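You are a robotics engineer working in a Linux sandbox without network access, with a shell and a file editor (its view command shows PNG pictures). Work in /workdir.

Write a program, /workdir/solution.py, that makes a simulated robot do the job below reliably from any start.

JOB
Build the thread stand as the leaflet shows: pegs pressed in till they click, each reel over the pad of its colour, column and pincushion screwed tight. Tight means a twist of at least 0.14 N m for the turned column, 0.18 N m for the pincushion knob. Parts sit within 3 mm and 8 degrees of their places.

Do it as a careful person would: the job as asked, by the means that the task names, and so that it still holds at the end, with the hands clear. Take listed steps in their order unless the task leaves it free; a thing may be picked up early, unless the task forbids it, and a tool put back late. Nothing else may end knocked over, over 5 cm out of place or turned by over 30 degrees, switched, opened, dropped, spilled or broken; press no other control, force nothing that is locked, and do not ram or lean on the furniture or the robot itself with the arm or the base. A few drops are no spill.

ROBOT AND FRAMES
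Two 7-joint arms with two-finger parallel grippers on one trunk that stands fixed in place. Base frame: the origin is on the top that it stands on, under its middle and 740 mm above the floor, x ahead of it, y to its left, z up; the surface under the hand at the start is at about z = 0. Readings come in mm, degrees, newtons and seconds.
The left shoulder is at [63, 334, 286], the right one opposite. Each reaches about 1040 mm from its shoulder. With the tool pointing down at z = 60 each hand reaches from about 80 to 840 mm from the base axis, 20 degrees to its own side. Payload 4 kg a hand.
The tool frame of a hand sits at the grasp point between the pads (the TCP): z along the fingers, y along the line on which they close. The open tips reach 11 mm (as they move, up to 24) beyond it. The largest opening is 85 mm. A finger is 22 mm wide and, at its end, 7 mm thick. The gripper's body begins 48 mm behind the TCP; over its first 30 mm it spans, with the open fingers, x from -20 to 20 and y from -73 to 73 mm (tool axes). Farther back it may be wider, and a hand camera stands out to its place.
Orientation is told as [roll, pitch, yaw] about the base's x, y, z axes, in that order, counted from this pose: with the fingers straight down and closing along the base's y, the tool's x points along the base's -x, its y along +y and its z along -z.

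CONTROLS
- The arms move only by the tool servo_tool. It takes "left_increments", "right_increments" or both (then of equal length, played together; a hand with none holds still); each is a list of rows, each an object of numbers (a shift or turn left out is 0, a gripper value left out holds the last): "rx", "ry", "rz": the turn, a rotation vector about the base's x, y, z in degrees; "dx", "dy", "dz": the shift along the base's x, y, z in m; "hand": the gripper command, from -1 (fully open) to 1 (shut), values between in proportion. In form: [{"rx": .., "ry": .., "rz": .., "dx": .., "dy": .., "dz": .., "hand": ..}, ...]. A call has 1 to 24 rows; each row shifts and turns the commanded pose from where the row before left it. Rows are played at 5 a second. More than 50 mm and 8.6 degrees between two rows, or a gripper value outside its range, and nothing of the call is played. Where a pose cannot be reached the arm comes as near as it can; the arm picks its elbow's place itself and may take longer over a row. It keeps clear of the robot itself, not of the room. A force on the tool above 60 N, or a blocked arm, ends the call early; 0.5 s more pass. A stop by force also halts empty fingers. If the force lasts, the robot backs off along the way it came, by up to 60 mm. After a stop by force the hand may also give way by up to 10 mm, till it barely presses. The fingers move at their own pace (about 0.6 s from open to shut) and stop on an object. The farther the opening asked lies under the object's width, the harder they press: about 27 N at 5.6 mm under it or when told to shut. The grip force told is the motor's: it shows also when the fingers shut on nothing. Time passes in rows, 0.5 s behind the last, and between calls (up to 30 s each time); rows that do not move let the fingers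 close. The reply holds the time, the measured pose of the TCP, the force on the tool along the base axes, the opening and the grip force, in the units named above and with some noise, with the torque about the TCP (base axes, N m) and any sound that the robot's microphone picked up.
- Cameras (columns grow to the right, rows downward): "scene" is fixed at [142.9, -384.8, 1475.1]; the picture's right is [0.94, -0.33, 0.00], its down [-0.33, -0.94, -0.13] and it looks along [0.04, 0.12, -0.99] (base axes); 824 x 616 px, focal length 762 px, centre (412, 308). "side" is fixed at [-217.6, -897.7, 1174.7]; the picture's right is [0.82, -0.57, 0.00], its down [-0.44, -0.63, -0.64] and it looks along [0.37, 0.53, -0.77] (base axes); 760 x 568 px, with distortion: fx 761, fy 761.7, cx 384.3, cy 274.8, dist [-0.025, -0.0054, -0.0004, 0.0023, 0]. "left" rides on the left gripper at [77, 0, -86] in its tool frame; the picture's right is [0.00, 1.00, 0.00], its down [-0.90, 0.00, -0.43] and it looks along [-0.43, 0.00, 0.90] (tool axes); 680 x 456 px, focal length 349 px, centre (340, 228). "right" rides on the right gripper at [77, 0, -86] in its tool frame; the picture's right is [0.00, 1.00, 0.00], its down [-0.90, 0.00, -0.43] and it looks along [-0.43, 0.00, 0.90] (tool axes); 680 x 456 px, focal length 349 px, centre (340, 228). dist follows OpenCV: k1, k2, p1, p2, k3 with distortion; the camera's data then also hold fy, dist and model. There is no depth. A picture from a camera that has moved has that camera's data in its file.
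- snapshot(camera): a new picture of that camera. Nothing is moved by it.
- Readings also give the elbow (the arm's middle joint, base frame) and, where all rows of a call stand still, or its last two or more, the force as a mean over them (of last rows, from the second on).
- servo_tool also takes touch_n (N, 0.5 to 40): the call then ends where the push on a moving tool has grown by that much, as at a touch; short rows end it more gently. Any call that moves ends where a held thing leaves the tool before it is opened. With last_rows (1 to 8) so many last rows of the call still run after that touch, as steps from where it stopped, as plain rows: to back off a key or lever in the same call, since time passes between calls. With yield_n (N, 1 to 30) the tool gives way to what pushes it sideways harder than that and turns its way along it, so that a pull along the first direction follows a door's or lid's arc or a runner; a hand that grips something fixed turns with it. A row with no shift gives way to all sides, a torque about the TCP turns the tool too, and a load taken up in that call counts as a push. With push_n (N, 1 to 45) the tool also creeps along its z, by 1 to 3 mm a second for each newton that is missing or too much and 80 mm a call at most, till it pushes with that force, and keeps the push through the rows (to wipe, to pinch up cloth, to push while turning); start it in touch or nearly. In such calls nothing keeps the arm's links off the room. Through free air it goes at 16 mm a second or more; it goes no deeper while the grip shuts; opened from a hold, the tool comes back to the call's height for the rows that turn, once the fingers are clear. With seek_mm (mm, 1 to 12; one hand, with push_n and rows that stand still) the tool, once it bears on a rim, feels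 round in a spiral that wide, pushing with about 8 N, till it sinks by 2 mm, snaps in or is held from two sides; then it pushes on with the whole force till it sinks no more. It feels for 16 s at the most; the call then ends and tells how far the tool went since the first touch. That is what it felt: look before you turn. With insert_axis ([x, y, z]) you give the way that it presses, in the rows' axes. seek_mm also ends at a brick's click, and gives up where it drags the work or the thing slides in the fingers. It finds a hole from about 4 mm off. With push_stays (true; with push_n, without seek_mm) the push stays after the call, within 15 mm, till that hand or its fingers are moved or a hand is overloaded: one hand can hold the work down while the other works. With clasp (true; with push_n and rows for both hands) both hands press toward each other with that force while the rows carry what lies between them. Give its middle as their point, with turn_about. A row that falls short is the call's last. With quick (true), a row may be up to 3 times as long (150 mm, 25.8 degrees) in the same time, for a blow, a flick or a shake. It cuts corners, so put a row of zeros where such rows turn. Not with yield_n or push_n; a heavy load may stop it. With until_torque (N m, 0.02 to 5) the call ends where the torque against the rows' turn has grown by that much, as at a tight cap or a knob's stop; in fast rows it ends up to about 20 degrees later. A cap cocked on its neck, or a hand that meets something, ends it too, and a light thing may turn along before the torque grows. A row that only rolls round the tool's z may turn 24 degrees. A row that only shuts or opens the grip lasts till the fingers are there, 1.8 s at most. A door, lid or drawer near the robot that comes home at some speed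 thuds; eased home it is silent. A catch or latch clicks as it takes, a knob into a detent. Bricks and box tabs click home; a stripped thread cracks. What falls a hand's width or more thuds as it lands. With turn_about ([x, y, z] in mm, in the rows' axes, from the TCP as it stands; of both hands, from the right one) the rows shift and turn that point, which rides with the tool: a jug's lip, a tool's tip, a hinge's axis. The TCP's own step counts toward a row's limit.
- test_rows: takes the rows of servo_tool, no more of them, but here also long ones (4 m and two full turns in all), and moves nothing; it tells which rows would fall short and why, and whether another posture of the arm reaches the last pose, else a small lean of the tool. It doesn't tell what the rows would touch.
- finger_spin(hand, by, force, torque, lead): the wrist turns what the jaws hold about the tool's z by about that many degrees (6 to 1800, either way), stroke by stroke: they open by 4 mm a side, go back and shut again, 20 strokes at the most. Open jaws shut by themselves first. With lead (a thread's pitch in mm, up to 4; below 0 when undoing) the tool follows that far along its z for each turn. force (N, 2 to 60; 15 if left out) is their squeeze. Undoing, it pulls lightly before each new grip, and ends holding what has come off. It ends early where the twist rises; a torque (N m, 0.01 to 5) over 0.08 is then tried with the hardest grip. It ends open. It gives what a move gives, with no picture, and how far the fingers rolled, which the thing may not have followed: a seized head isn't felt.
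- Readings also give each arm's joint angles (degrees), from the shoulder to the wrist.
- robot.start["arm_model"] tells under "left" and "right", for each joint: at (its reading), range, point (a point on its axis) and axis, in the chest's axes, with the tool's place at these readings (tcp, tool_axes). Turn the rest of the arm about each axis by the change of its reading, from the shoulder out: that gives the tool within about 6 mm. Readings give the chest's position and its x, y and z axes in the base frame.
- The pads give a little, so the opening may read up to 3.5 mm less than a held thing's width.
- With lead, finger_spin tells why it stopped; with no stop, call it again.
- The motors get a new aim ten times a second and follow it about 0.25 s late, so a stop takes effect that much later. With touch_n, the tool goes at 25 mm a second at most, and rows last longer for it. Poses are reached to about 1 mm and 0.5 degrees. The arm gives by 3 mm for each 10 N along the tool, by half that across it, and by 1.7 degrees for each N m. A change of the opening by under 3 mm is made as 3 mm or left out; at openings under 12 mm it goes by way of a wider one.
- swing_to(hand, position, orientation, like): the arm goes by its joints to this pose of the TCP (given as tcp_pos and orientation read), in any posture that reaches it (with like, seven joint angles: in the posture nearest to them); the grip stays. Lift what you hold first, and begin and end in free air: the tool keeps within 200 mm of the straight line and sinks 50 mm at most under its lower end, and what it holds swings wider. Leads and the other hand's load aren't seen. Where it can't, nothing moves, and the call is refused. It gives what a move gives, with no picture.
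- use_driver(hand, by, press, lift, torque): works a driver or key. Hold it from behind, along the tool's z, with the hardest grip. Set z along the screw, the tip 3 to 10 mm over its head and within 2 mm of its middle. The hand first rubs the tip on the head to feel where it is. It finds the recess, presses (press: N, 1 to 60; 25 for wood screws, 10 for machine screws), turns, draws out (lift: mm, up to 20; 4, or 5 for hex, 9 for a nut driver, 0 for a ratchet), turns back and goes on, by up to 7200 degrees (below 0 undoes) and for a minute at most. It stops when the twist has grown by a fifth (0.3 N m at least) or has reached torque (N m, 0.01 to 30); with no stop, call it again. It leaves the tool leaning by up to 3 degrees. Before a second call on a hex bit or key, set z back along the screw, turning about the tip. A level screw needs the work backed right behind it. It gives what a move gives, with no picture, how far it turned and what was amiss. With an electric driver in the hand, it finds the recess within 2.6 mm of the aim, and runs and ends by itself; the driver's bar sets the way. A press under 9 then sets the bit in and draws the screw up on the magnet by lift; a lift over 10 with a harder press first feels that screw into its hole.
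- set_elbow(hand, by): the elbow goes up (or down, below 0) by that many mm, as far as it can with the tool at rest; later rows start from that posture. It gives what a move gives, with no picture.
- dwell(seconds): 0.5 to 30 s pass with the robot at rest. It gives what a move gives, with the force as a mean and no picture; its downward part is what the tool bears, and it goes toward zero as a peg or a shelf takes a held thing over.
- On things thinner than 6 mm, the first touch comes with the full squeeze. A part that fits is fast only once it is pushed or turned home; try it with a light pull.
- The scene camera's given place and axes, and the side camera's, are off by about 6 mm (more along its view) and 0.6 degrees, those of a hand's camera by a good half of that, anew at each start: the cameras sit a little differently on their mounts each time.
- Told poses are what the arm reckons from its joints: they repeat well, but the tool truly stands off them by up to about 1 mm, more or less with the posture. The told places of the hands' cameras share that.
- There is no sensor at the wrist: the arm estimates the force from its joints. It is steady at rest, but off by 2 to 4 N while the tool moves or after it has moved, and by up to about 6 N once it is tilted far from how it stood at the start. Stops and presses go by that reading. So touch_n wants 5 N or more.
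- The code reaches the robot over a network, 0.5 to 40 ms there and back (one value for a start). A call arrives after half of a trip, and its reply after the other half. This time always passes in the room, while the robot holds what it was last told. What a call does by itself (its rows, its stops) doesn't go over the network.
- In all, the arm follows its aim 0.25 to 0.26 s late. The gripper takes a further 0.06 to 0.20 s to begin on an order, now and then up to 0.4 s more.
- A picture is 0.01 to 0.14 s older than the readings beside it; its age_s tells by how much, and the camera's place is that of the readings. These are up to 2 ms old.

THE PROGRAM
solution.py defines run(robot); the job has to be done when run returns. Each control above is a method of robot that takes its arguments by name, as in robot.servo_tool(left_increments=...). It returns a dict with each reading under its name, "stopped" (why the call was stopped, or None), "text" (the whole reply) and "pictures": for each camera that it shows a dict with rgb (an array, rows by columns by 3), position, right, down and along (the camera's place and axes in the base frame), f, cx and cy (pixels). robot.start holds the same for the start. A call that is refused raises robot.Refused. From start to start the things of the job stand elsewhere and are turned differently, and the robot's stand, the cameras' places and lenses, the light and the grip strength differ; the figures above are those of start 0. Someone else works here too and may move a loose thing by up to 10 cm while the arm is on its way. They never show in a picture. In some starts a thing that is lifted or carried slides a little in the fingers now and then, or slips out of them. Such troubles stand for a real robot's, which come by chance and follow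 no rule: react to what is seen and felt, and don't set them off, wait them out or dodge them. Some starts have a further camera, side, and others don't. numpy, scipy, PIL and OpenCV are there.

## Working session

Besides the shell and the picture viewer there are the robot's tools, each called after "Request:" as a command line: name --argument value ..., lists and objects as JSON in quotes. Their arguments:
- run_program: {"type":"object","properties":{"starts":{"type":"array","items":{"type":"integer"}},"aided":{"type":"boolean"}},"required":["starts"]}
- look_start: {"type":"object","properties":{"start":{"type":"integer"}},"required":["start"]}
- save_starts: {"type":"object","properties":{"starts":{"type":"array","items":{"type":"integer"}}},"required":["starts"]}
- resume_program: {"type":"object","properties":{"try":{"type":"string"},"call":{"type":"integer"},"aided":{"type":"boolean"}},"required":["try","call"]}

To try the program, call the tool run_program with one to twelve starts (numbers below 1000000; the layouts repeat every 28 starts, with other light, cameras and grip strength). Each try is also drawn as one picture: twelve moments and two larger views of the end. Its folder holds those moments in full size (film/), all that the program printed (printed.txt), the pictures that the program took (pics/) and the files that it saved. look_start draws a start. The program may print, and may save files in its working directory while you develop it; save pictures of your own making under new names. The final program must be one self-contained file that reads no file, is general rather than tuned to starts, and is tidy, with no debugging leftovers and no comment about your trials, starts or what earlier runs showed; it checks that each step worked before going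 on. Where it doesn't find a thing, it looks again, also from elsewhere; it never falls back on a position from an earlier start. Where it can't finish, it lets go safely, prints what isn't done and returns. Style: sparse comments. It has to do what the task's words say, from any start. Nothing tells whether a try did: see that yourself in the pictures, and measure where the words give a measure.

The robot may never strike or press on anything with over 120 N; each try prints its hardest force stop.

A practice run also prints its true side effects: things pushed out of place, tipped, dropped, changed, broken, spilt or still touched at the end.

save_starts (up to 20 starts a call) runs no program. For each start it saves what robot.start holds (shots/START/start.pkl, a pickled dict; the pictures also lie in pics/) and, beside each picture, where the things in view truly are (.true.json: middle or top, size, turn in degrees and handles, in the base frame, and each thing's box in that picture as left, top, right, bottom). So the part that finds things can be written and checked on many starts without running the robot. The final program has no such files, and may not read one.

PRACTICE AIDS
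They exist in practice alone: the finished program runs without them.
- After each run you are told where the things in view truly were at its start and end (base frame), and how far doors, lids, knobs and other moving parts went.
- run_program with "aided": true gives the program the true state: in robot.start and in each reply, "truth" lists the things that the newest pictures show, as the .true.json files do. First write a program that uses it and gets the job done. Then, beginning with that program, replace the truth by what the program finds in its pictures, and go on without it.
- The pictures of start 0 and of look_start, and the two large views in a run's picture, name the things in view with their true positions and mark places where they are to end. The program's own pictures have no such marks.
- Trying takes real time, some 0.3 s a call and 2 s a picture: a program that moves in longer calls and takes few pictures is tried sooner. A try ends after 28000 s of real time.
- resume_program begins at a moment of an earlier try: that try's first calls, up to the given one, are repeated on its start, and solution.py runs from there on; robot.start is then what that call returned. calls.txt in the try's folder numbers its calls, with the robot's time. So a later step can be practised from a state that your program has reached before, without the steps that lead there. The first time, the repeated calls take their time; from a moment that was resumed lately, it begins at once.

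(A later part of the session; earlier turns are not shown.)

Request:
run_program --starts '[210,211,212,213,214,215,216,217,218,219]' --aided false

```text
start 210: the program ran to its end; ended at 893 s after 403 calls; force stops 0; side effects: none; picture: runs/027_start210/film.png
truly, at the start (base frame, mm): thread stand foot middle [280.0, -217.0, 18.0], turned -5.0 degrees; red cotton reel middle [301.0, -24.0, 31.0], turned 155.0 degrees; yellow cotton reel middle [214.0, 220.0, 16.0], turned 174.0 degrees; green cotton reel middle [240.0, 154.0, 31.0], turned 81.0 degrees; blue cotton reel middle [193.0, -74.0, 31.0], turned 11.0 degrees; white cotton reel middle [97.0, 158.0, 23.0], turned -175.0 degrees; pin dish middle [258.0, -575.0, 16.0], turned 27.0 degrees; wooden peg middle [175.0, -380.0, 42.0], turned -90.0 degrees; wooden peg middle [175.0, -430.0, 42.0], turned -90.0 degrees; wooden peg middle [175.0, -480.0, 42.0], turned -90.0 degrees; wooden peg middle [175.0, -530.0, 42.0], turned -90.0 degrees; wooden peg middle [175.0, -580.0, 42.0], turned -90.0 degrees; turned column middle [250.0, -380.0, 63.0], turned -90.0 degrees; pincushion knob middle [340.0, -433.0, 33.0], turned -139.0 degrees; thread stand leaflet middle [557.0, -210.0, 133.0], turned -91.0 degrees; reel board middle [280.0, 50.0, 9.0], turned -90.0 degrees
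truly, at the end (base frame, mm): thread stand foot middle [280.0, -217.0, 18.0], turned -5.0 degrees; red cotton reel middle [275.0, -272.0, 56.0], turned 129.0 degrees; yellow cotton reel middle [331.0, -239.0, 56.0], turned -29.0 degrees; green cotton reel middle [317.0, -176.0, 56.0], turned 70.0 degrees; blue cotton reel middle [252.0, -170.0, 56.0], turned 11.0 degrees; white cotton reel middle [227.0, -229.0, 56.0], turned -138.0 degrees; pin dish middle [281.0, -217.0, 115.0], turned 75.0 degrees; wooden peg middle [275.0, -272.0, 56.0], turned -74.0 degrees; wooden peg middle [331.0, -239.0, 56.0], turned -41.0 degrees; wooden peg middle [317.0, -176.0, 56.0], turned -21.0 degrees; wooden peg middle [252.0, -170.0, 56.0], turned -11.0 degrees; wooden peg middle [227.0, -229.0, 56.0], turned -25.0 degrees; turned column middle [280.0, -217.0, 77.0], turned -56.0 degrees; pincushion knob middle [280.0, -217.0, 148.0], turned -97.0 degrees; thread stand board middle [280.0, -479.0, 12.0], turned -90.0 degrees; reel board middle [280.0, 50.0, 9.0], turned -90.0 degrees
Setback: the left arm fell short.
The thread stand is built.

start 211: the program ran to its end; ended at 774 s after 334 calls; force stops 0; side effects: none; picture: runs/027_start211/film.png
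truly, at the start (base frame, mm): thread stand foot middle [303.0, -75.0, 18.0], turned -83.0 degrees; red cotton reel middle [299.0, 221.0, 31.0], turned -100.0 degrees; yellow cotton reel middle [192.0, 342.0, 31.0], turned 147.0 degrees; green cotton reel middle [351.0, 275.0, 31.0], turned -167.0 degrees; blue cotton reel middle [130.0, 206.0, 23.0], turned 169.0 degrees; white cotton reel middle [197.0, 216.0, 31.0], turned 112.0 degrees; pin dish middle [322.0, -365.0, 16.0], turned -95.0 degrees; wooden peg middle [225.0, -230.0, 42.0], turned -90.0 degrees; wooden peg middle [225.0, -280.0, 42.0], turned -90.0 degrees; wooden peg middle [225.0, -330.0, 42.0], turned -90.0 degrees; wooden peg middle [225.0, -380.0, 42.0], turned -90.0 degrees; wooden peg middle [225.0, -430.0, 42.0], turned -90.0 degrees; turned column middle [300.0, -230.0, 63.0], turned -90.0 degrees; pincushion knob middle [377.0, -252.0, 33.0], turned -72.0 degrees; thread stand leaflet middle [591.0, -180.0, 133.0], turned -91.0 degrees; reel board middle [322.0, 215.0, 9.0], turned -88.0 degrees
truly, at the end (base frame, mm): thread stand foot middle [303.0, -75.0, 18.0], turned -83.0 degrees; red cotton reel middle [249.0, -82.0, 56.0], turned -91.0 degrees; yellow cotton reel middle [294.0, -129.0, 56.0], turned 95.0 degrees; green cotton reel middle [351.0, -101.0, 56.0], turned -162.0 degrees; blue cotton reel middle [343.0, -37.0, 56.0], turned -145.0 degrees; white cotton reel middle [280.0, -25.0, 56.0], turned 83.0 degrees; pin dish middle [304.0, -75.0, 115.0], turned -98.0 degrees; wooden peg middle [249.0, -82.0, 56.0], turned -105.0 degrees; wooden peg middle [293.0, -129.0, 56.0], turned -77.0 degrees; wooden peg middle [352.0, -102.0, 56.0], turned -77.0 degrees; wooden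 peg middle [343.0, -38.0, 56.0], turned -33.0 degrees; wooden peg middle [280.0, -26.0, 56.0], turned -13.0 degrees; turned column middle [303.0, -75.0, 77.0], turned -91.0 degrees; pincushion knob middle [303.0, -75.0, 148.0], turned -57.0 degrees; thread stand board middle [329.0, -329.0, 12.0], turned -90.0 degrees; reel board middle [322.0, 215.0, 9.0], turned -88.0 degrees
The thread stand is built.

start 212: the program ran to its end; ended at 1003 s after 486 calls; force stops 0; side effects: none; picture: runs/027_start212/film.png
truly, at the start (base frame, mm): thread stand foot middle [254.0, 206.0, 18.0], turned -85.0 degrees; red cotton reel middle [236.0, 616.0, 15.0], turned 3.0 degrees; yellow cotton reel middle [115.0, 532.0, 23.0], turned 170.0 degrees; green cotton reel middle [237.0, 447.0, 31.0], turned 6.0 degrees; blue cotton reel middle [162.0, 370.0, 31.0], turned 103.0 degrees; white cotton reel middle [109.0, 441.0, 23.0], turned -103.0 degrees; pin dish middle [249.0, -210.0, 16.0], turned 96.0 degrees; wooden peg middle [175.0, 20.0, 42.0], turned -90.0 degrees; wooden peg middle [175.0, -30.0, 42.0], turned -90.0 degrees; wooden peg middle [175.0, -80.0, 42.0], turned -90.0 degrees; wooden peg middle [175.0, -130.0, 42.0], turned -90.0 degrees; wooden peg middle [175.0, -180.0, 42.0], turned -90.0 degrees; turned column middle [250.0, 20.0, 63.0], turned -90.0 degrees; pincushion knob middle [340.0, -97.0, 33.0], turned 50.0 degrees; thread stand leaflet middle [543.0, 309.0, 133.0], turned -94.0 degrees; thread stand board middle [280.0, -80.0, 12.0], turned -90.0 degrees
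truly, at the end (base frame, mm): thread stand foot middle [253.0, 206.0, 18.0], turned -85.0 degrees; red cotton reel middle [199.0, 201.0, 56.0], turned -7.0 degrees; yellow cotton reel middle [242.0, 152.0, 56.0], turned 88.0 degrees; green cotton reel middle [301.0, 179.0, 56.0], turned -35.0 degrees; blue cotton reel middle [295.0, 243.0, 56.0], turned 112.0 degrees; white cotton reel middle [232.0, 256.0, 56.0], turned 45.0 degrees; pin dish middle [253.0, 207.0, 115.0], turned 134.0 degrees; wooden peg middle [199.0, 201.0, 56.0], turned -62.0 degrees; wooden peg middle [241.0, 153.0, 56.0], turned -89.0 degrees; wooden peg middle [301.0, 178.0, 56.0], turned -103.0 degrees; wooden peg middle [295.0, 243.0, 56.0], turned -92.0 degrees; wooden peg middle [232.0, 257.0, 56.0], turned -122.0 degrees; turned column middle [253.0, 206.0, 77.0], turned -77.0 degrees; pincushion knob middle [253.0, 206.0, 148.0], turned 93.0 degrees; reel board middle [280.0, 450.0, 9.0], turned -90.0 degrees; thread stand board middle [279.0, -80.0, 12.0], turned -90.0 degrees
Setback: the left arm stopped in row 5 (left hand): the held thing left the tool.
Setback: the left arm stopped in row 4 (left hand): the held thing left the tool.
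The thread stand is built.

start 213: the program ran to its end; ended at 970 s after 442 calls; force stops 0; side effects: none; picture: runs/027_start213/film.png
truly, at the start (base frame, mm): thread stand foot middle [285.0, -68.0, 18.0], turned 46.0 degrees; red cotton reel middle [401.0, 110.0, 31.0], turned -81.0 degrees; yellow cotton reel middle [222.0, 373.0, 15.0], turned 178.0 degrees; green cotton reel middle [293.0, 361.0, 23.0], turned -176.0 degrees; blue cotton reel middle [150.0, 143.0, 23.0], turned 163.0 degrees; white cotton reel middle [265.0, 267.0, 31.0], turned -122.0 degrees; pin dish middle [314.0, -479.0, 14.0], turned -89.0 degrees; wooden peg middle [225.0, -230.0, 42.0], turned -90.0 degrees; wooden peg middle [225.0, -280.0, 42.0], turned -90.0 degrees; wooden peg middle [225.0, -330.0, 42.0], turned -90.0 degrees; wooden peg middle [225.0, -380.0, 42.0], turned -90.0 degrees; wooden peg middle [225.0, -430.0, 42.0], turned -90.0 degrees; turned column middle [300.0, -230.0, 63.0], turned -90.0 degrees; pincushion knob middle [371.0, -283.0, 33.0], turned 178.0 degrees; thread stand leaflet middle [586.0, 17.0, 133.0], turned -87.0 degrees; reel board middle [330.0, 200.0, 9.0], turned -90.0 degrees
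truly, at the end (base frame, mm): thread stand foot middle [285.0, -68.0, 18.0], turned 46.0 degrees; red cotton reel middle [325.0, -106.0, 56.0], turned -85.0 degrees; yellow cotton reel middle [334.0, -43.0, 56.0], turned -60.0 degrees; green cotton reel middle [275.0, -14.0, 56.0], turned 174.0 degrees; blue cotton reel middle [230.0, -61.0, 56.0], turned 146.0 degrees; white cotton reel middle [261.0, -118.0, 56.0], turned -83.0 degrees; pin dish middle [286.0, -68.0, 115.0], turned -30.0 degrees; wooden peg middle [325.0, -106.0, 56.0], turned -89.0 degrees; wooden peg middle [333.0, -42.0, 56.0], turned -79.0 degrees; wooden peg middle [275.0, -14.0, 56.0], turned -85.0 degrees; wooden peg middle [230.0, -61.0, 56.0], turned 18.0 degrees; wooden peg middle [261.0, -118.0, 56.0], turned -26.0 degrees; turned column middle [285.0, -68.0, 77.0], turned -88.0 degrees; pincushion knob middle [285.0, -68.0, 148.0], turned -141.0 degrees; thread stand board middle [330.0, -330.0, 12.0], turned -90.0 degrees; reel board middle [330.0, 200.0, 9.0], turned -90.0 degrees
Setback: the white reel is not to be seen.
The thread stand is built.

start 214: the program ran to its end; ended at 977 s after 610 calls; force stops 0; side effects: none; picture: runs/027_start214/film.png
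truly, at the start (base frame, mm): thread stand foot middle [223.0, -23.0, 18.0], turned -72.0 degrees; red cotton reel middle [324.0, 148.0, 31.0], turned 176.0 degrees; yellow cotton reel middle [218.0, 276.0, 31.0], turned 18.0 degrees; green cotton reel middle [234.0, 436.0, 15.0], turned -7.0 degrees; blue cotton reel middle [78.0, 239.0, 23.0], turned -67.0 degrees; white cotton reel middle [130.0, 391.0, 26.0], turned 91.0 degrees; pin dish middle [259.0, -314.0, 16.0], turned 89.0 degrees; wooden peg middle [175.0, -180.0, 42.0], turned -90.0 degrees; wooden peg middle [175.0, -230.0, 42.0], turned -90.0 degrees; wooden peg middle [175.0, -280.0, 42.0], turned -90.0 degrees; wooden peg middle [175.0, -330.0, 42.0], turned -90.0 degrees; wooden peg middle [175.0, -380.0, 42.0], turned -90.0 degrees; turned column middle [250.0, -180.0, 63.0], turned -90.0 degrees; pincushion knob middle [364.0, -179.0, 33.0], turned -164.0 degrees; thread stand leaflet middle [546.0, 69.0, 133.0], turned -88.0 degrees; reel board middle [280.0, 250.0, 9.0], turned -90.0 degrees
truly, at the end (base frame, mm): thread stand foot middle [223.0, -24.0, 18.0], turned -72.0 degrees; red cotton reel middle [170.0, -41.0, 56.0], turned 150.0 degrees; yellow cotton reel middle [223.0, -79.0, 56.0], turned 32.0 degrees; green cotton reel middle [275.0, -40.0, 56.0], turned -15.0 degrees; blue cotton reel middle [74.0, 262.0, 23.0], turned 68.0 degrees; white cotton reel middle [189.0, 21.0, 56.0], turned 60.0 degrees; pin dish middle [259.0, -313.0, 16.0], turned 89.0 degrees; wooden peg middle [170.0, -41.0, 56.0], turned -84.0 degrees; wooden peg middle [223.0, -79.0, 56.0], turned -88.0 degrees; wooden peg middle [275.0, -40.0, 56.0], turned -165.0 degrees; wooden peg middle [255.0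, 21.0, 56.0], turned -162.0 degrees; wooden peg middle [190.0, 21.0, 56.0], turned 157.0 degrees; turned column middle [250.0, -178.0, 63.0], turned -90.0 degrees; pincushion knob middle [364.0, -178.0, 33.0], turned -164.0 degrees; thread stand board middle [279.0, -279.0, 12.0], turned -90.0 degrees; reel board middle [280.0, 250.0, 9.0], turned -90.0 degrees
Setback: the right arm stopped in row 12 (right hand): the held thing left the tool.
Setback: the blue reel is out of reach.
Setback: the blue reel is out of reach.
Setback: the blue reel is out of reach.
Setback: the blue reel is out of reach.
Setback: the blue reel is out of reach.
Setback: the blue reel is out of reach.
Setback: the blue reel is out of reach.
Setback: the blue reel is out of reach.
Setback: the blue reel is out of reach.
Setback: the blue reel is out of reach.
Setback: the blue reel is out of reach.
Giving up: the blue reel could not be fitted.
Not done: blue reel, column, dish, knob.

start 215: the program ran to its end; ended at 827 s after 379 calls; force stops 0; side effects: none; picture: runs/027_start215/film.png
truly, at the start (base frame, mm): thread stand foot middle [272.0, -78.0, 18.0], turned -25.0 degrees; red cotton reel middle [404.0, 156.0, 31.0], turned 117.0 degrees; yellow cotton reel middle [158.0, 248.0, 23.0], turned -166.0 degrees; green cotton reel middle [371.0, 220.0, 31.0], turned -64.0 degrees; blue cotton reel middle [130.0, 177.0, 23.0], turned 139.0 degrees; white cotton reel middle [222.0, 268.0, 31.0], turned -4.0 degrees; pin dish middle [315.0, -443.0, 16.0], turned 22.0 degrees; wooden peg middle [225.0, -230.0, 42.0], turned -90.0 degrees; wooden peg middle [225.0, -280.0, 42.0], turned -90.0 degrees; wooden peg middle [225.0, -330.0, 42.0], turned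 -90.0 degrees; wooden peg middle [225.0, -380.0, 42.0], turned -90.0 degrees; wooden peg middle [225.0, -430.0, 42.0], turned -90.0 degrees; turned column middle [300.0, -230.0, 63.0], turned -90.0 degrees; pincushion knob middle [376.0, -266.0, 33.0], turned -151.0 degrees; thread stand leaflet middle [593.0, -28.0, 133.0], turned -88.0 degrees; thread stand board middle [330.0, -330.0, 12.0], turned -90.0 degrees
truly, at the end (base frame, mm): thread stand foot middle [272.0, -78.0, 18.0], turned -25.0 degrees; red cotton reel middle [248.0, -128.0, 56.0], turned 120.0 degrees; yellow cotton reel middle [311.0, -116.0, 56.0], turned -179.0 degrees; green cotton reel middle [320.0, -52.0, 56.0], turned -88.0 degrees; blue cotton reel middle [261.0, -25.0, 56.0], turned 104.0 degrees; white cotton reel middle [217.0, -71.0, 56.0], turned -25.0 degrees; pin dish middle [271.0, -78.0, 115.0], turned 76.0 degrees; wooden peg middle [248.0, -128.0, 56.0], turned -118.0 degrees; wooden peg middle [312.0, -116.0, 56.0], turned -76.0 degrees; wooden peg middle [320.0, -52.0, 56.0], turned -63.0 degrees; wooden peg middle [261.0, -24.0, 56.0], turned -32.0 degrees; wooden peg middle [217.0, -71.0, 56.0], turned -14.0 degrees; turned column middle [272.0, -78.0, 77.0], turned -85.0 degrees; pincushion knob middle [272.0, -78.0, 148.0], turned -102.0 degrees; thread stand board middle [330.0, -329.0, 12.0], turned -90.0 degrees; reel board middle [330.0, 200.0, 9.0], turned -90.0 degrees
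The thread stand is built.

start 216: the program ran to its end; ended at 790 s after 362 calls; force stops 0; side effects: none; picture: runs/027_start216/film.png
truly, at the start (base frame, mm): thread stand foot middle [350.0, -159.0, 18.0], turned -170.0 degrees; red cotton reel middle [329.0, 170.0, 31.0], turned 8.0 degrees; yellow cotton reel middle [272.0, 195.0, 31.0], turned -69.0 degrees; green cotton reel middle [410.0, 9.0, 31.0], turned -106.0 degrees; blue cotton reel middle [118.0, -8.0, 23.0], turned 44.0 degrees; white cotton reel middle [157.0, 113.0, 23.0], turned 22.0 degrees; pin dish middle [322.0, -559.0, 16.0], turned -119.0 degrees; wooden peg middle [225.0, -330.0, 42.0], turned -90.0 degrees; wooden peg middle [225.0, -380.0, 42.0], turned -90.0 degrees; wooden peg middle [225.0, -430.0, 42.0], turned -90.0 degrees; wooden peg middle [225.0, -480.0, 42.0], turned -90.0 degrees; wooden peg middle [225.0, -530.0, 42.0], turned -90.0 degrees; turned column middle [300.0, -330.0, 63.0], turned -90.0 degrees; pincushion knob middle [410.0, -306.0, 33.0], turned -153.0 degrees; thread stand board middle [330.0, -430.0, 12.0], turned -90.0 degrees; reel board middle [330.0, 100.0, 9.0], turned -90.0 degrees
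truly, at the end (base frame, mm): thread stand foot middle [350.0, -159.0, 18.0], turned -170.0 degrees; red cotton reel middle [341.0, -105.0, 56.0], turned 6.0 degrees; yellow cotton reel middle [296.0, -151.0, 56.0], turned -27.0 degrees; green cotton reel middle [326.0, -208.0, 56.0], turned -100.0 degrees; blue cotton reel middle [389.0, -197.0, 56.0], turned 72.0 degrees; white cotton reel middle [398.0, -133.0, 56.0], turned -24.0 degrees; pin dish middle [350.0, -159.0, 115.0], turned -60.0 degrees; wooden peg middle [340.0, -105.0, 56.0], turned -85.0 degrees; wooden peg middle [295.0, -151.0, 56.0], turned -74.0 degrees; wooden peg middle [325.0, -209.0, 56.0], turned -54.0 degrees; wooden peg middle [389.0, -197.0, 56.0], turned -28.0 degrees; wooden peg middle [398.0, -133.0, 56.0], turned -27.0 degrees; turned column middle [350.0, -159.0, 77.0], turned -62.0 degrees; pincushion knob middle [350.0, -159.0, 148.0], turned -134.0 degrees; thread stand board middle [331.0, -430.0, 12.0], turned -90.0 degrees; reel board middle [330.0, 100.0, 9.0], turned -90.0 degrees
The thread stand is built.

start 217: the program ran to its end; ended at 817 s after 353 calls; force stops 0; side effects: none; picture: runs/027_start217/film.png
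truly, at the start (base frame, mm): thread stand foot middle [321.0, -186.0, 18.0], turned -85.0 degrees; red cotton reel middle [393.0, -12.0, 31.0], turned 111.0 degrees; yellow cotton reel middle [142.0, 180.0, 23.0], turned 114.0 degrees; green cotton reel middle [365.0, 277.0, 15.0], turned 179.0 degrees; blue cotton reel middle [163.0, 24.0, 23.0], turned -103.0 degrees; white cotton reel middle [153.0, 121.0, 15.0], turned 89.0 degrees; pin dish middle [308.0, -570.0, 15.0], turned 83.0 degrees; wooden peg middle [225.0, -330.0, 42.0], turned -90.0 degrees; wooden peg middle [225.0, -380.0, 42.0], turned -90.0 degrees; wooden peg middle [225.0, -430.0, 42.0], turned -90.0 degrees; wooden peg middle [225.0, -480.0, 42.0], turned -90.0 degrees; wooden peg middle [225.0, -530.0, 42.0], turned -90.0 degrees; turned column middle [300.0, -330.0, 63.0], turned -90.0 degrees; pincushion knob middle [365.0, -456.0, 33.0], turned -161.0 degrees; thread stand board middle [330.0, -430.0, 12.0], turned -90.0 degrees; thread stand leaflet middle [600.0, -110.0, 133.0], turned -91.0 degrees
truly, at the end (base frame, mm): thread stand foot middle [320.0, -187.0, 18.0], turned -85.0 degrees; red cotton reel middle [265.0, -191.0, 56.0], turned 84.0 degrees; yellow cotton reel middle [308.0, -240.0, 56.0], turned 68.0 degrees; green cotton reel middle [367.0, -215.0, 56.0], turned -15.0 degrees; blue cotton reel middle [362.0, -151.0, 56.0], turned -132.0 degrees; white cotton reel middle [299.0, -136.0, 56.0], turned -46.0 degrees; pin dish middle [321.0, -187.0, 115.0], turned 143.0 degrees; wooden peg middle [265.0, -191.0, 56.0], turned -113.0 degrees; wooden peg middle [307.0, -240.0, 56.0], turned -72.0 degrees; wooden peg middle [367.0, -215.0, 56.0], turned -61.0 degrees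; wooden peg middle [362.0, -151.0, 56.0], turned -14.0 degrees; wooden peg middle [299.0, -136.0, 56.0], turned -31.0 degrees; turned column middle [320.0, -187.0, 77.0], turned -67.0 degrees; pincushion knob middle [320.0, -187.0, 148.0], turned -101.0 degrees; thread stand board middle [330.0, -429.0, 12.0], turned -90.0 degrees; reel board middle [330.0, 100.0, 9.0], turned -90.0 degrees
The thread stand is built.

start 218: the program ran to its end; ended at 831 s after 375 calls; force stops 0; side effects: none; picture: runs/027_start218/film.png
truly, at the start (base frame, mm): thread stand foot middle [290.0, -161.0, 18.0], turned 156.0 degrees; red cotton reel middle [378.0, 143.0, 31.0], turned 58.0 degrees; yellow cotton reel middle [149.0, 110.0, 23.0], turned 70.0 degrees; green cotton reel middle [293.0, 193.0, 31.0], turned -97.0 degrees; blue cotton reel middle [169.0, 34.0, 15.0], turned 87.0 degrees; white cotton reel middle [201.0, 176.0, 31.0], turned 25.0 degrees; pin dish middle [299.0, -585.0, 14.0], turned 84.0 degrees; wooden peg middle [225.0, -330.0, 42.0], turned -90.0 degrees; wooden peg middle [225.0, -380.0, 42.0], turned -90.0 degrees; wooden peg middle [225.0, -430.0, 42.0], turned -90.0 degrees; wooden peg middle [225.0, -480.0, 42.0], turned -90.0 degrees; wooden peg middle [225.0, -530.0, 42.0], turned -90.0 degrees; turned column middle [300.0, -330.0, 63.0], turned -90.0 degrees; pincushion knob middle [397.0, -383.0, 33.0], turned 65.0 degrees; reel board middle [330.0, 100.0, 9.0], turned -90.0 degrees; thread stand leaflet middle [604.0, -82.0, 133.0], turned -96.0 degrees
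truly, at the end (base frame, mm): thread stand foot middle [290.0, -161.0, 18.0], turned 156.0 degrees; red cotton reel middle [312.0, -111.0, 56.0], turned 65.0 degrees; yellow cotton reel middle [249.0, -125.0, 56.0], turned 42.0 degrees; green cotton reel middle [243.0, -189.0, 56.0], turned -77.0 degrees; blue cotton reel middle [302.0, -215.0, 56.0], turned -150.0 degrees; white cotton reel middle [345.0, -166.0, 56.0], turned -19.0 degrees; pin dish middle [291.0, -162.0, 115.0], turned 160.0 degrees; wooden peg middle [312.0, -111.0, 56.0], turned -103.0 degrees; wooden peg middle [249.0, -125.0, 56.0], turned -93.0 degrees; wooden peg middle [243.0, -189.0, 56.0], turned -33.0 degrees; wooden peg middle [302.0, -215.0, 56.0], turned -12.0 degrees; wooden peg middle [345.0, -167.0, 56.0], turned -27.0 degrees; turned column middle [290.0, -161.0, 77.0], turned -68.0 degrees; pincushion knob middle [290.0, -161.0, 148.0], turned 105.0 degrees; thread stand board middle [330.0, -429.0, 12.0], turned -90.0 degrees; reel board middle [330.0, 100.0, 9.0], turned -90.0 degrees
The thread stand is built.

start 219: the program ran to its end; ended at 833 s after 387 calls; force stops 0; side effects: none; picture: runs/027_start219/film.png
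truly, at the start (base frame, mm): thread stand foot middle [226.0, 189.0, 18.0], turned -94.0 degrees; red cotton reel middle [298.0, 389.0, 31.0], turned -77.0 degrees; yellow cotton reel middle [159.0, 529.0, 31.0], turned -145.0 degrees; green cotton reel middle [290.0, 559.0, 31.0], turned 66.0 degrees; blue cotton reel middle [107.0, 431.0, 23.0], turned -69.0 degrees; white cotton reel middle [193.0, 475.0, 31.0], turned 13.0 degrees; pin dish middle [264.0, -238.0, 13.0], turned -39.0 degrees; wooden peg middle [175.0, 20.0, 42.0], turned -90.0 degrees; wooden peg middle [175.0, -30.0, 42.0], turned -90.0 degrees; wooden peg middle [175.0, -80.0, 42.0], turned -90.0 degrees; wooden peg middle [175.0, -130.0, 42.0], turned -90.0 degrees; wooden peg middle [175.0, -180.0, 42.0], turned -90.0 degrees; turned column middle [250.0, 20.0, 63.0], turned -90.0 degrees; pincushion knob middle [281.0, -111.0, 33.0], turned 107.0 degrees; thread stand leaflet middle [547.0, 99.0, 133.0], turned -91.0 degrees; thread stand board middle [280.0, -80.0, 12.0], turned -90.0 degrees
truly, at the end (base frame, mm): thread stand foot middle [226.0, 189.0, 18.0], turned -94.0 degrees; red cotton reel middle [170.0, 193.0, 56.0], turned -76.0 degrees; yellow cotton reel middle [206.0, 139.0, 56.0], turned 116.0 degrees; green cotton reel middle [269.0, 154.0, 56.0], turned 1.0 degrees; blue cotton reel middle [273.0, 219.0, 56.0], turned 150.0 degrees; white cotton reel middle [212.0, 243.0, 56.0], turned -35.0 degrees; pin dish middle [226.0, 190.0, 115.0], turned 2.0 degrees; wooden peg middle [171.0, 193.0, 56.0], turned -76.0 degrees; wooden peg middle [205.0, 138.0, 56.0], turned -87.0 degrees; wooden peg middle [268.0, 154.0, 56.0], turned -102.0 degrees; wooden peg middle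 [273.0, 219.0, 56.0], turned -88.0 degrees; wooden peg middle [213.0, 243.0, 56.0], turned -122.0 degrees; turned column middle [226.0, 189.0, 77.0], turned -83.0 degrees; pincushion knob middle [226.0, 189.0, 148.0], turned 151.0 degrees; reel board middle [280.0, 450.0, 9.0], turned -90.0 degrees; thread stand board middle [279.0, -80.0, 12.0], turned -90.0 degrees
Setback: the right arm stopped in row 4 (right hand): the held thing left the tool.
The thread stand is built.
```

```bash
cd /workdir; cat > my/check027.py <<'E'
import numpy as np
D={210:((280,-217,-5),[(275,-272),(331,-239),(317,-176),(252,-170),(227,-229)],(281,-217)),
211:((303,-75,-83),[(249,-82),(294,-129),(351,-101),(343,-37),(280,-25)],(304,-75)),
212:((253,206,-85),[(199,201),(242,152),(301,179),(295,243),(232,256)],(253,207)),
213:((285,-68,46),[(325,-106),(334,-43),(275,-14),(230,-61),(261,-118)],(286,-68)),
215:((272,-78,-25),[(248,-128),(311,-116),(320,-52),(261,-25),(217,-71)],(271,-78)),
216:((350,-159,-170),[(341,-105),(296,-151),(326,-208),(389,-197),(398,-133)],(350,-159)),
217:((320,-187,-85),[(265,-191),(308,-240),(367,-215),(362,-151),(299,-136)],(321,-187)),
218:((290,-161,156),[(312,-111),(249,-125),(243,-189),(302,-215),(345,-166)],(291,-162)),
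219:((226,189,-94),[(170,193),(206,139),(269,154),(273,219),(212,243)],(226,190))}
for s,(f,r,d) in D.items():
    a=np.radians(f[2]-90+72*np.arange(5)); p=np.c_[f[0]+55*np.cos(a),f[1]+55*np.sin(a)]
    print(s,np.round(np.linalg.norm(p-np.array(r),axis=1),1),round(float(np.hypot(d[0]-f[0],d[1]-f[1])),1))
E
python3 my/check027.py; ls dev; cat dev/mk.sh; ls runs/027_start214/film; ls runs/027_start214/pics | wc -l
```

```text
210 [0.3 0.6 1.  0.4 0.7] 1.0
211 [0.7 1.5 0.7 0.5 0.3] 1.0
212 [0.8 1.4 1.6 1.  0.8] 1.0
213 [0.5 0.9 0.5 0.8 0.6] 1.0
215 [0.8 1.3 0.7 1.1 0.5] 1.0
216 [0.6 0.6 0.4 0.6 0.6] 0.0
217 [0.8 0.7 0.4 0.5 0.6] 1.0
218 [0.4 0.8 0.8 0.6 0.8] 1.4
219 [1.1 1.2 0.9 0.9 0.9] 1.0
base0.py
collect.py
colours.pkl
data.py
dbg.py
dropped.pkl
drops.py
e1.py
e2.py
e3.py
e4.py
e5.py
e6.py
ed.py
f1.out
f2.out
fake.py
final.py
held.py
inject.py
lib.py
meas.py
mk.sh
mont.py
o1
o2
ortho.py
p1_geom.py
p2a_view.py
p2b_find.py
p2c_scene.py
p3_arm.py
p4_plan.py
p5_job.py
pr.sh
res.py
s1.py
shapefit.py
show.sh
t0.py
t1.py
t10.py
t11.py
t12.py
t13.py
t14.py
t15.py
t16.py
t17.py
t18.py
t19.py
t2.py
t20.py
t21.py
t22.py
t23.py
t24.py
t25.py
t26.py
t27.py
t28.py
t29.py
t3.py
t30.py
t31.py
t32.py
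t33.py
t34.py
t35.py
t36.py
t37.py
t38.py
t39.py
t4.py
t40.py
t41.py
t42.py
t43.py
t44.py
t45.py
t46.py
t47.py
t48.py
t49.py
t5.py
t50.py
t51.py
t52.py
t53.py
t54.py
t6.out
t6.py
t7.py
t8.py
t9.py
t_plan.py
truthlib.py
worlds.pkl
#!/bin/bash
cd /workdir/dev; cat p1_geom.py p3_arm.py p2a_view.py p2b_find.py p2c_scene.py p4_plan.py p5_job.py > final.py
if [ "$1" = final ]; then cp final.py ../solution.py; else cat final.py dbg.py > ../solution.py; fi
python -m pyflakes ../solution.py 2>/dev/null || python -c "compile(open('../solution.py').read(),'s','exec')"; wc -l ../solution.py
00_0s.png
01_43s.png
02_68s.png
03_128s.png
04_160s.png
05_224s.png
06_288s.png
07_402s.png
08_510s.png
09_714s.png
10_836s.png
11_977s.png
366
```

View /workdir/runs/027_start214/film.png

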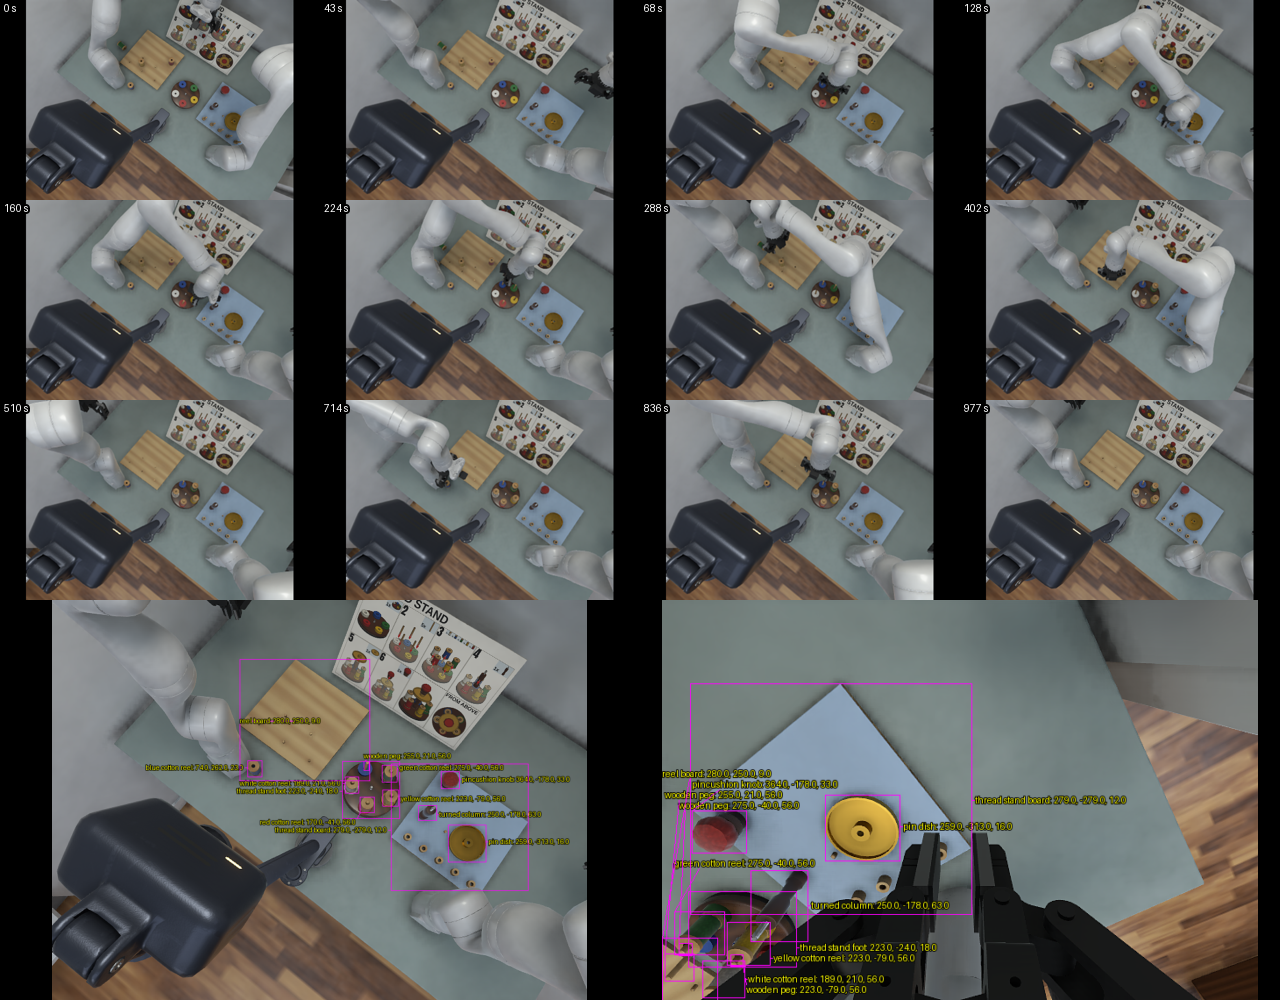

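```bash
cd /workdir/dev; wc -l p*.py; cat p4_plan.py
```

```text
   274 p1_geom.py
   135 p2a_view.py
   383 p2b_find.py
   140 p2c_scene.py
   242 p3_arm.py
   251 p4_plan.py
   589 p5_job.py
  2014 total


# ---------------------------------------------------------------- planning

SPINS = np.arange(0.0, 360.0, 15.0)
LYING_SPINS = (0.0, 15.0, 165.0, 180.0, 195.0, 345.0)
LEAFLET_SLOPE = 0.5


class Room:
    """What one arm has to keep clear of: the ground, the things but one and the rest of the robot."""

    def __init__(self, arm, ground, robot, things, without=None):
        self.arm, self.ground, self.robot = arm, ground, np.concatenate(robot)
        # Lowered a little, so that fingertips may come close over what a part lies on.
        self.things = np.concatenate([thing.cloud() for thing in things if thing is not without]) - UP * 1.7
        self.walls = np.array([ground.far, -ground.right - 10, ground.left - 10])
        taken = np.concatenate([thing.cloud() for thing in things])
        self.limits = np.maximum(self.walls, (taken[:, [0, 1, 1]] * [1, -1, 1]).max(0) + 5)

    def clearance(self, pose, opening, closing_to=None, held=None):
        """The least room that the hand, and what it holds, has left after the margins."""
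        p, R = pose
        boxes = hand_boxes(opening, closing_to)
        corners = p + box_corners([boxes[0] * [1, 0, 1] - boxes[1] * [0, 1, 0], boxes[1]]) @ R.T
        rest = corners[1:].reshape(-1, 3)
        tips = p + np.mgrid[-11:12:11, -1:2:2, 0:1].reshape(3, -1).T @ np.diag([1, boxes[1][0, 1], 0]) @ R.T + boxes[1][0, 2] * R[:, 2]
        room = [10 * (tips[:, 2] - self.ground.height(tips) - 0.8).min() + 2, (rest[:, 2] - self.ground.height(rest, 30)).min() - 2,
                self.inside(corners, self.limits)]
        for cloud, margin in ((self.things, np.array([2.5, 3, 4, 5, 6, 8, 7, 8])), (self.robot, 10)):
            local = (cloud - p) @ R
            local = local[(abs(local[:, :2]) < 140).all(1) & (local[:, 2] < 60)]
            if len(local):
                room.append((box_distance(local, boxes) - margin).min())
        if held is not None:
            load = held.carried(pose)
            local = (np.concatenate([self.things, self.robot]) - load.middle) @ frame(load.axis)
            out = np.maximum([np.hypot(*local[:, :2].T) - load.shape.radius, abs(local[:, 2]) - load.shape.height / 2], 0)
            room += [np.hypot(*out).min() - 8, load.cloud()[:, 2].min() - BOARD_TOP - 6]
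        return min(room)

    @staticmethod
    def inside(points, limits):
        """The least distance to the leaflet's slope and the right and left walls."""
        x, y, z = points.reshape(-1, 3).T
        return (limits - np.array([x - LEAFLET_SLOPE * np.minimum(z, 300), -y, y]).max(1)).min()

    def fits(self, poses):
        """Whether the joints allow the poses, one after the other, with the links inside the room."""
        p, R = (np.array(column) for column in zip(*poses))
        q, elbow, wrist = self.arm.posture(p, R)
        return (np.isfinite(self.arm.strain(p, R)).all() and (abs(np.diff(q, axis=0)) < 60).all()
                and self.inside(np.stack([elbow, wrist]), self.walls) > 45)

    def route(self, a, b, opening, held=None):
        """A free way from a to b: across at the lowest height that will do, else by a detour; None if there is none."""
        ends = [(pose[0], min(self.clearance(pose, opening, held=held) - 0.5, 0)) for pose in (a, b)]

        def free(poses):
            margins = (min(8, *(least + np.linalg.norm(pose[0] - p) / 5 for p, least in ends)) for pose in poses)
            return self.fits(poses) and all(self.clearance(pose, opening, held=held) > margin for pose, margin in zip(poses, margins))

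        def through(stops):
            legs = [self.arm.arc(p, q) for p, q in zip(stops, stops[1:])]
            return [pose for leg in legs for pose in leg + leg[-1:]][:-1]

        if ends[1][1] < -2:
            return None
        first = max(min(a[0][2], 220), b[0][2])
        for height in np.arange(first, first + 90, 22):
            stops = [(np.append(pose[0][:2], height), pose[1]) for pose in (a, b)]
            legs = [Arm.line(a, stops[0]), self.arm.arc(*stops), Arm.line(stops[1], b)]
            if height < 311 and all(free(leg) for leg in legs):
                return [pose for leg in legs for pose in leg + leg[-1:]][:-1]
        stops = self.detour(a, b, lambda p, q: free(self.arm.arc(p, q)))
        return stops and through(stops)

    def detour(self, a, b, joined):
        """Stops between a and b, found by growing branches from both ends toward easy postures."""
        chance, trees = np.random.default_rng(0), ([[a]], [[b]])
        for k in range(240):
            tree, facing = trees[k % 2], trees[1 - k % 2]
            branch = tree[chance.integers(len(tree))]
            v = self.arm.polar(branch[-1])
            v += (np.array([430, v[1], 215, 0, 0, v[5]]) - v) * chance.random(6) * 0.8 + chance.normal(size=6) * [35, 9, 20, 6, 6, 20]
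            stop = self.arm.from_polar(v)
            if v[2] < 310 and joined(branch[-1], stop):
                tree.append(branch + [stop])
                for other in (facing[0], facing[chance.integers(len(facing))]):
                    if joined(stop, other[-1]):
                        return (tree[-1] + other[::-1])[::1 - 2 * (k % 2)]
        return None

    def shaft(self, pose, way, length, opening, closing_to=None):
        """The clearance along a straight approach that ends at the pose; below zero if it is not free."""
        poses = [(pose[0] + way * s, pose[1]) for s in np.linspace(0, length, int(length / 22) + 2)]
        room = self.clearance(pose, opening, closing_to)
        if room < 0 or not self.fits(poses):
            return -1.0
        return min([room] + [self.clearance(q, opening) for q in poses[1:]])

    def placings(self, held, target):
        """Free poses that put the held part where the target is, with their costs and spins, the easiest first."""
        found = []
        for spin in SPINS if target.tilt < 50 or abs(held.axis[1]) > 0.7 else LYING_SPINS:
            pose = set_down(held, target, spin)
            cost = float(self.arm.strain(*pose)) + abs(self.arm.posture(*pose)[0][6]) / 300
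            if np.isfinite(cost) and pose[1][2, 2] < -0.4:
                room = self.shaft(pose, UP, rise(held), Grasp.opening(held.shape), held.shape.width)
                if room >= 0:
                    found.append((cost + np.exp(-room / 4), spin, pose))
        return sorted(found, key=lambda entry: entry[0])

    def side_grasps(self, thing, leans, seats, skews=(None,)):
        down = thing.tilt > 50 and thing.shape.lies
        flips = (False, True) if thing.shape.reversible and down else (False,)
        leans = sorted({side * lean for side in (1, -1) for lean in leans})
        choices = itertools.product(flips, seats, LYING_SPINS if down else SPINS, leans, skews)
        return self.free_grasps([Grasp(self.arm, thing, *choice) for choice in choices], thing)

    def end_grasps(self, thing):
        skews = (0, -6, 6) if thing.shape is PEG else (0, -12, 12)
        choices = itertools.product((False, True), (0, -6, 6, -9, 9), np.arange(-60, 61, 15), skews)
        return self.free_grasps([EndGrasp(self.arm, thing, *choice) for choice in choices if thing.shape.reversible], thing)

    def free_grasps(self, grasps, thing, most=24):
        """The grasps that have room, with their costs and poses, roughly the easiest first."""
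        found, arm = [], self.arm
        for grasp in grasps:
            pose, holds = grasp.reach(thing, self.ground)
            if holds and pose[1][2, 2] < -0.4:
                cost = float(arm.strain(*pose)) + abs(arm.posture(*pose)[0][6]) / 300 + angle(-pose[1][:, 2], UP) / 100
                if np.isfinite(cost):
                    found.append((cost + grasp.cost + 3 * abs(pose[1][2, 1]) * (thing.tilt > 50), grasp, pose))
        free, counts = [], collections.Counter()
        for cost, grasp, pose in sorted(found, key=lambda entry: entry[0]):
            if len(free) < most and counts[grasp.lean, grasp.seat] < 4:
                room = self.shaft(pose, Grasp.way(pose), rise(thing), grasp.gape, grasp.shape.width)
                if room >= 0:
                    counts[grasp.lean, grasp.seat] += 1
                    free.append((cost + np.exp(-room / 4), grasp, pose))
        return free

    def transfers(self, grasps, thing, targets, most=8):
        """The grasps that serve a target, each with its best target and their joint cost."""
        found, options = [], {}
        for cost, grasp, pose in grasps:
            key = type(grasp), grasp.lean, grasp.seat
            if key not in options:
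                held = grasp.hold(thing, pose)
                options[key] = [(option, target) for target in targets for option in self.placings(held, target)[:4]]
            if options[key]:
                costs = [own + np.linalg.norm(rotvec(R @ pose[1].T)) / 300 + gap(p, pose[0]) / 700 for (own, _, (p, R)), _ in options[key]]
                found.append((cost + min(costs), grasp, options[key][int(np.argmin(costs))][1]))
                if len(found) >= most:
                    break
        return found


class Grasp:
    """A way to take a part: where along its axis, the turn about that axis, and the tool's lean from it.

    With a skew the jaws open no wider than needed, go close to the boards, stand askew to a lying part and turn it
    as they shut.
    """

    def __init__(self, arm, thing, flip, seat, spin, lean, skew):
        self.arm, self.shape = arm, thing.shape
        self.flip, self.seat, self.spin, self.lean, self.skew = flip, seat, spin, lean, skew or 0
        self.axes = frame(self.orient(thing).axis) @ about(UP, spin)
        self.gape = self.opening(thing.shape) if skew is None else thing.shape.width + 8 + 0.55 * abs(skew)
        self.margin = 6.0 if skew is None else 1.2
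        self.cost = abs(self.skew) / 20 + (abs(abs(lean) - 45) / 50 if thing.tilt > 50 else abs(lean) / 25)

    def orient(self, thing):
        return thing.flipped() if self.flip else thing

    def fingertips(self, p, R):
        """The corners of both fingertips, from shut to open."""
        tip, spread = tip_reach(self.shape.width), np.linspace(self.shape.width / 2, self.gape / 2 + 8, 3)
        return p + np.array([[[[x, side * y, tip] for x in (-11, 11)] for side in (-1, 1)] for y in spread]) @ R.T

    def reach(self, thing, ground):
        """The hand's pose, kept off what the part rests on, and whether the pads then reach far enough to hold."""
        thing, shape = self.orient(thing), self.shape
        R = about(UP, self.skew) @ align(self.axes[:, 2], thing.axis) @ self.axes @ about(SIDEWAYS, -self.lean) @ DOWNWARD
        seat = thing.base + thing.axis * self.seat
        p = seat - R[:, 2] * (tip_reach(shape.width) - 12)
        tips = self.fingertips(p, R)
        if thing.tilt > 50 and shape.lies:
            lift = max((np.maximum(ground.height(tips, self.margin), seat[2] - shape.width / 2) + 1.0 - tips[..., 2]).max(), 0)
            return (p + UP * lift, R), seat[2] - tips[0, :, :, 2].min(1).max() - lift > min(shape.width / 4, 3)
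        back = max((ground.height(tips, self.margin) + 1.0 - tips[..., 2]).max() / max(-R[2, 2], 0.3), 0)
        if shape is DISH:
            back = max(back, (4.5 - (tips - thing.base) @ thing.axis).max())
        return (p - R[:, 2] * back, R), back < 8

    def pose(self, thing, ground):
        return self.reach(thing, ground)[0]

    def hold(self, thing, pose):
        """The part in the tool's axes, once the jaws have centred it."""
        part = self.orient(thing).relative(pose)
        axis = unit(part.axis * [1, 0, 1])
        return part.at((part.base + part.axis * self.seat) * [1, 0, 1] - axis * self.seat, axis)

    @staticmethod
    def opening(shape):
        return shape.width + (18 if shape is KNOB else 13)

    @staticmethod
    def way(pose):
        """The direction from which the open fingers come: from above, along their faces."""
        y = pose[1][:, 1]
        return unit(UP - y * y[2])


class EndGrasp(Grasp):
    """Takes a lying part by its ends; the seat lies to one side of its axis, and the tool leans round that axis."""

    def __init__(self, arm, thing, flip, seat, lean, skew):
        super().__init__(arm, thing, flip, seat, 0.0, lean, skew)
        self.shape = thing.shape.endwise()
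        self.gape, self.cost = self.shape.width + 10 + 0.5 * abs(skew), (abs(seat) + abs(skew)) / 20

    def reach(self, thing, ground):
        y, tip = about(UP, self.skew) @ self.orient(thing).axis, tip_reach(self.shape.width)
        down = unit(y * y[2] - UP)
        z = about(y, self.lean) @ down
        R = np.column_stack([np.cross(y, z), y, z])
        p = thing.middle - z * (tip - 12) + np.cross(y, down) * self.seat
        tips = self.fingertips(p, R)
        floor = np.maximum(ground.height(tips, self.margin), thing.middle[2] - thing.shape.radius - 34 * abs(y[2]))
        p = p + UP * max((floor + 1.0 - tips[..., 2]).max(), 0)
        x, _, z = (thing.middle - p) @ R
        return (p, R), min(tip - z, 11 - abs(x)) > 1.8

    def hold(self, thing, pose):
        middle = (thing.middle - pose[0]) @ pose[1] * [1, 0, 1]
        return Thing(thing.name, self.shape, middle - SIDEWAYS * self.shape.height / 2, SIDEWAYS)


def rise(thing):
    """How far above its grasp the hand looks at a part, and lifts it to."""
    return 75.0 if thing.shape in (PEG, COLUMN) else 65.0


def set_down(held, target, spin):
    """The pose that puts the held part where the target is, with the hand turned by spin about the part."""
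    R = frame(target.axis) @ about(UP, spin) @ DOWNWARD @ align(held.axis, -UP)
    return target.base - R @ held.base, R
```

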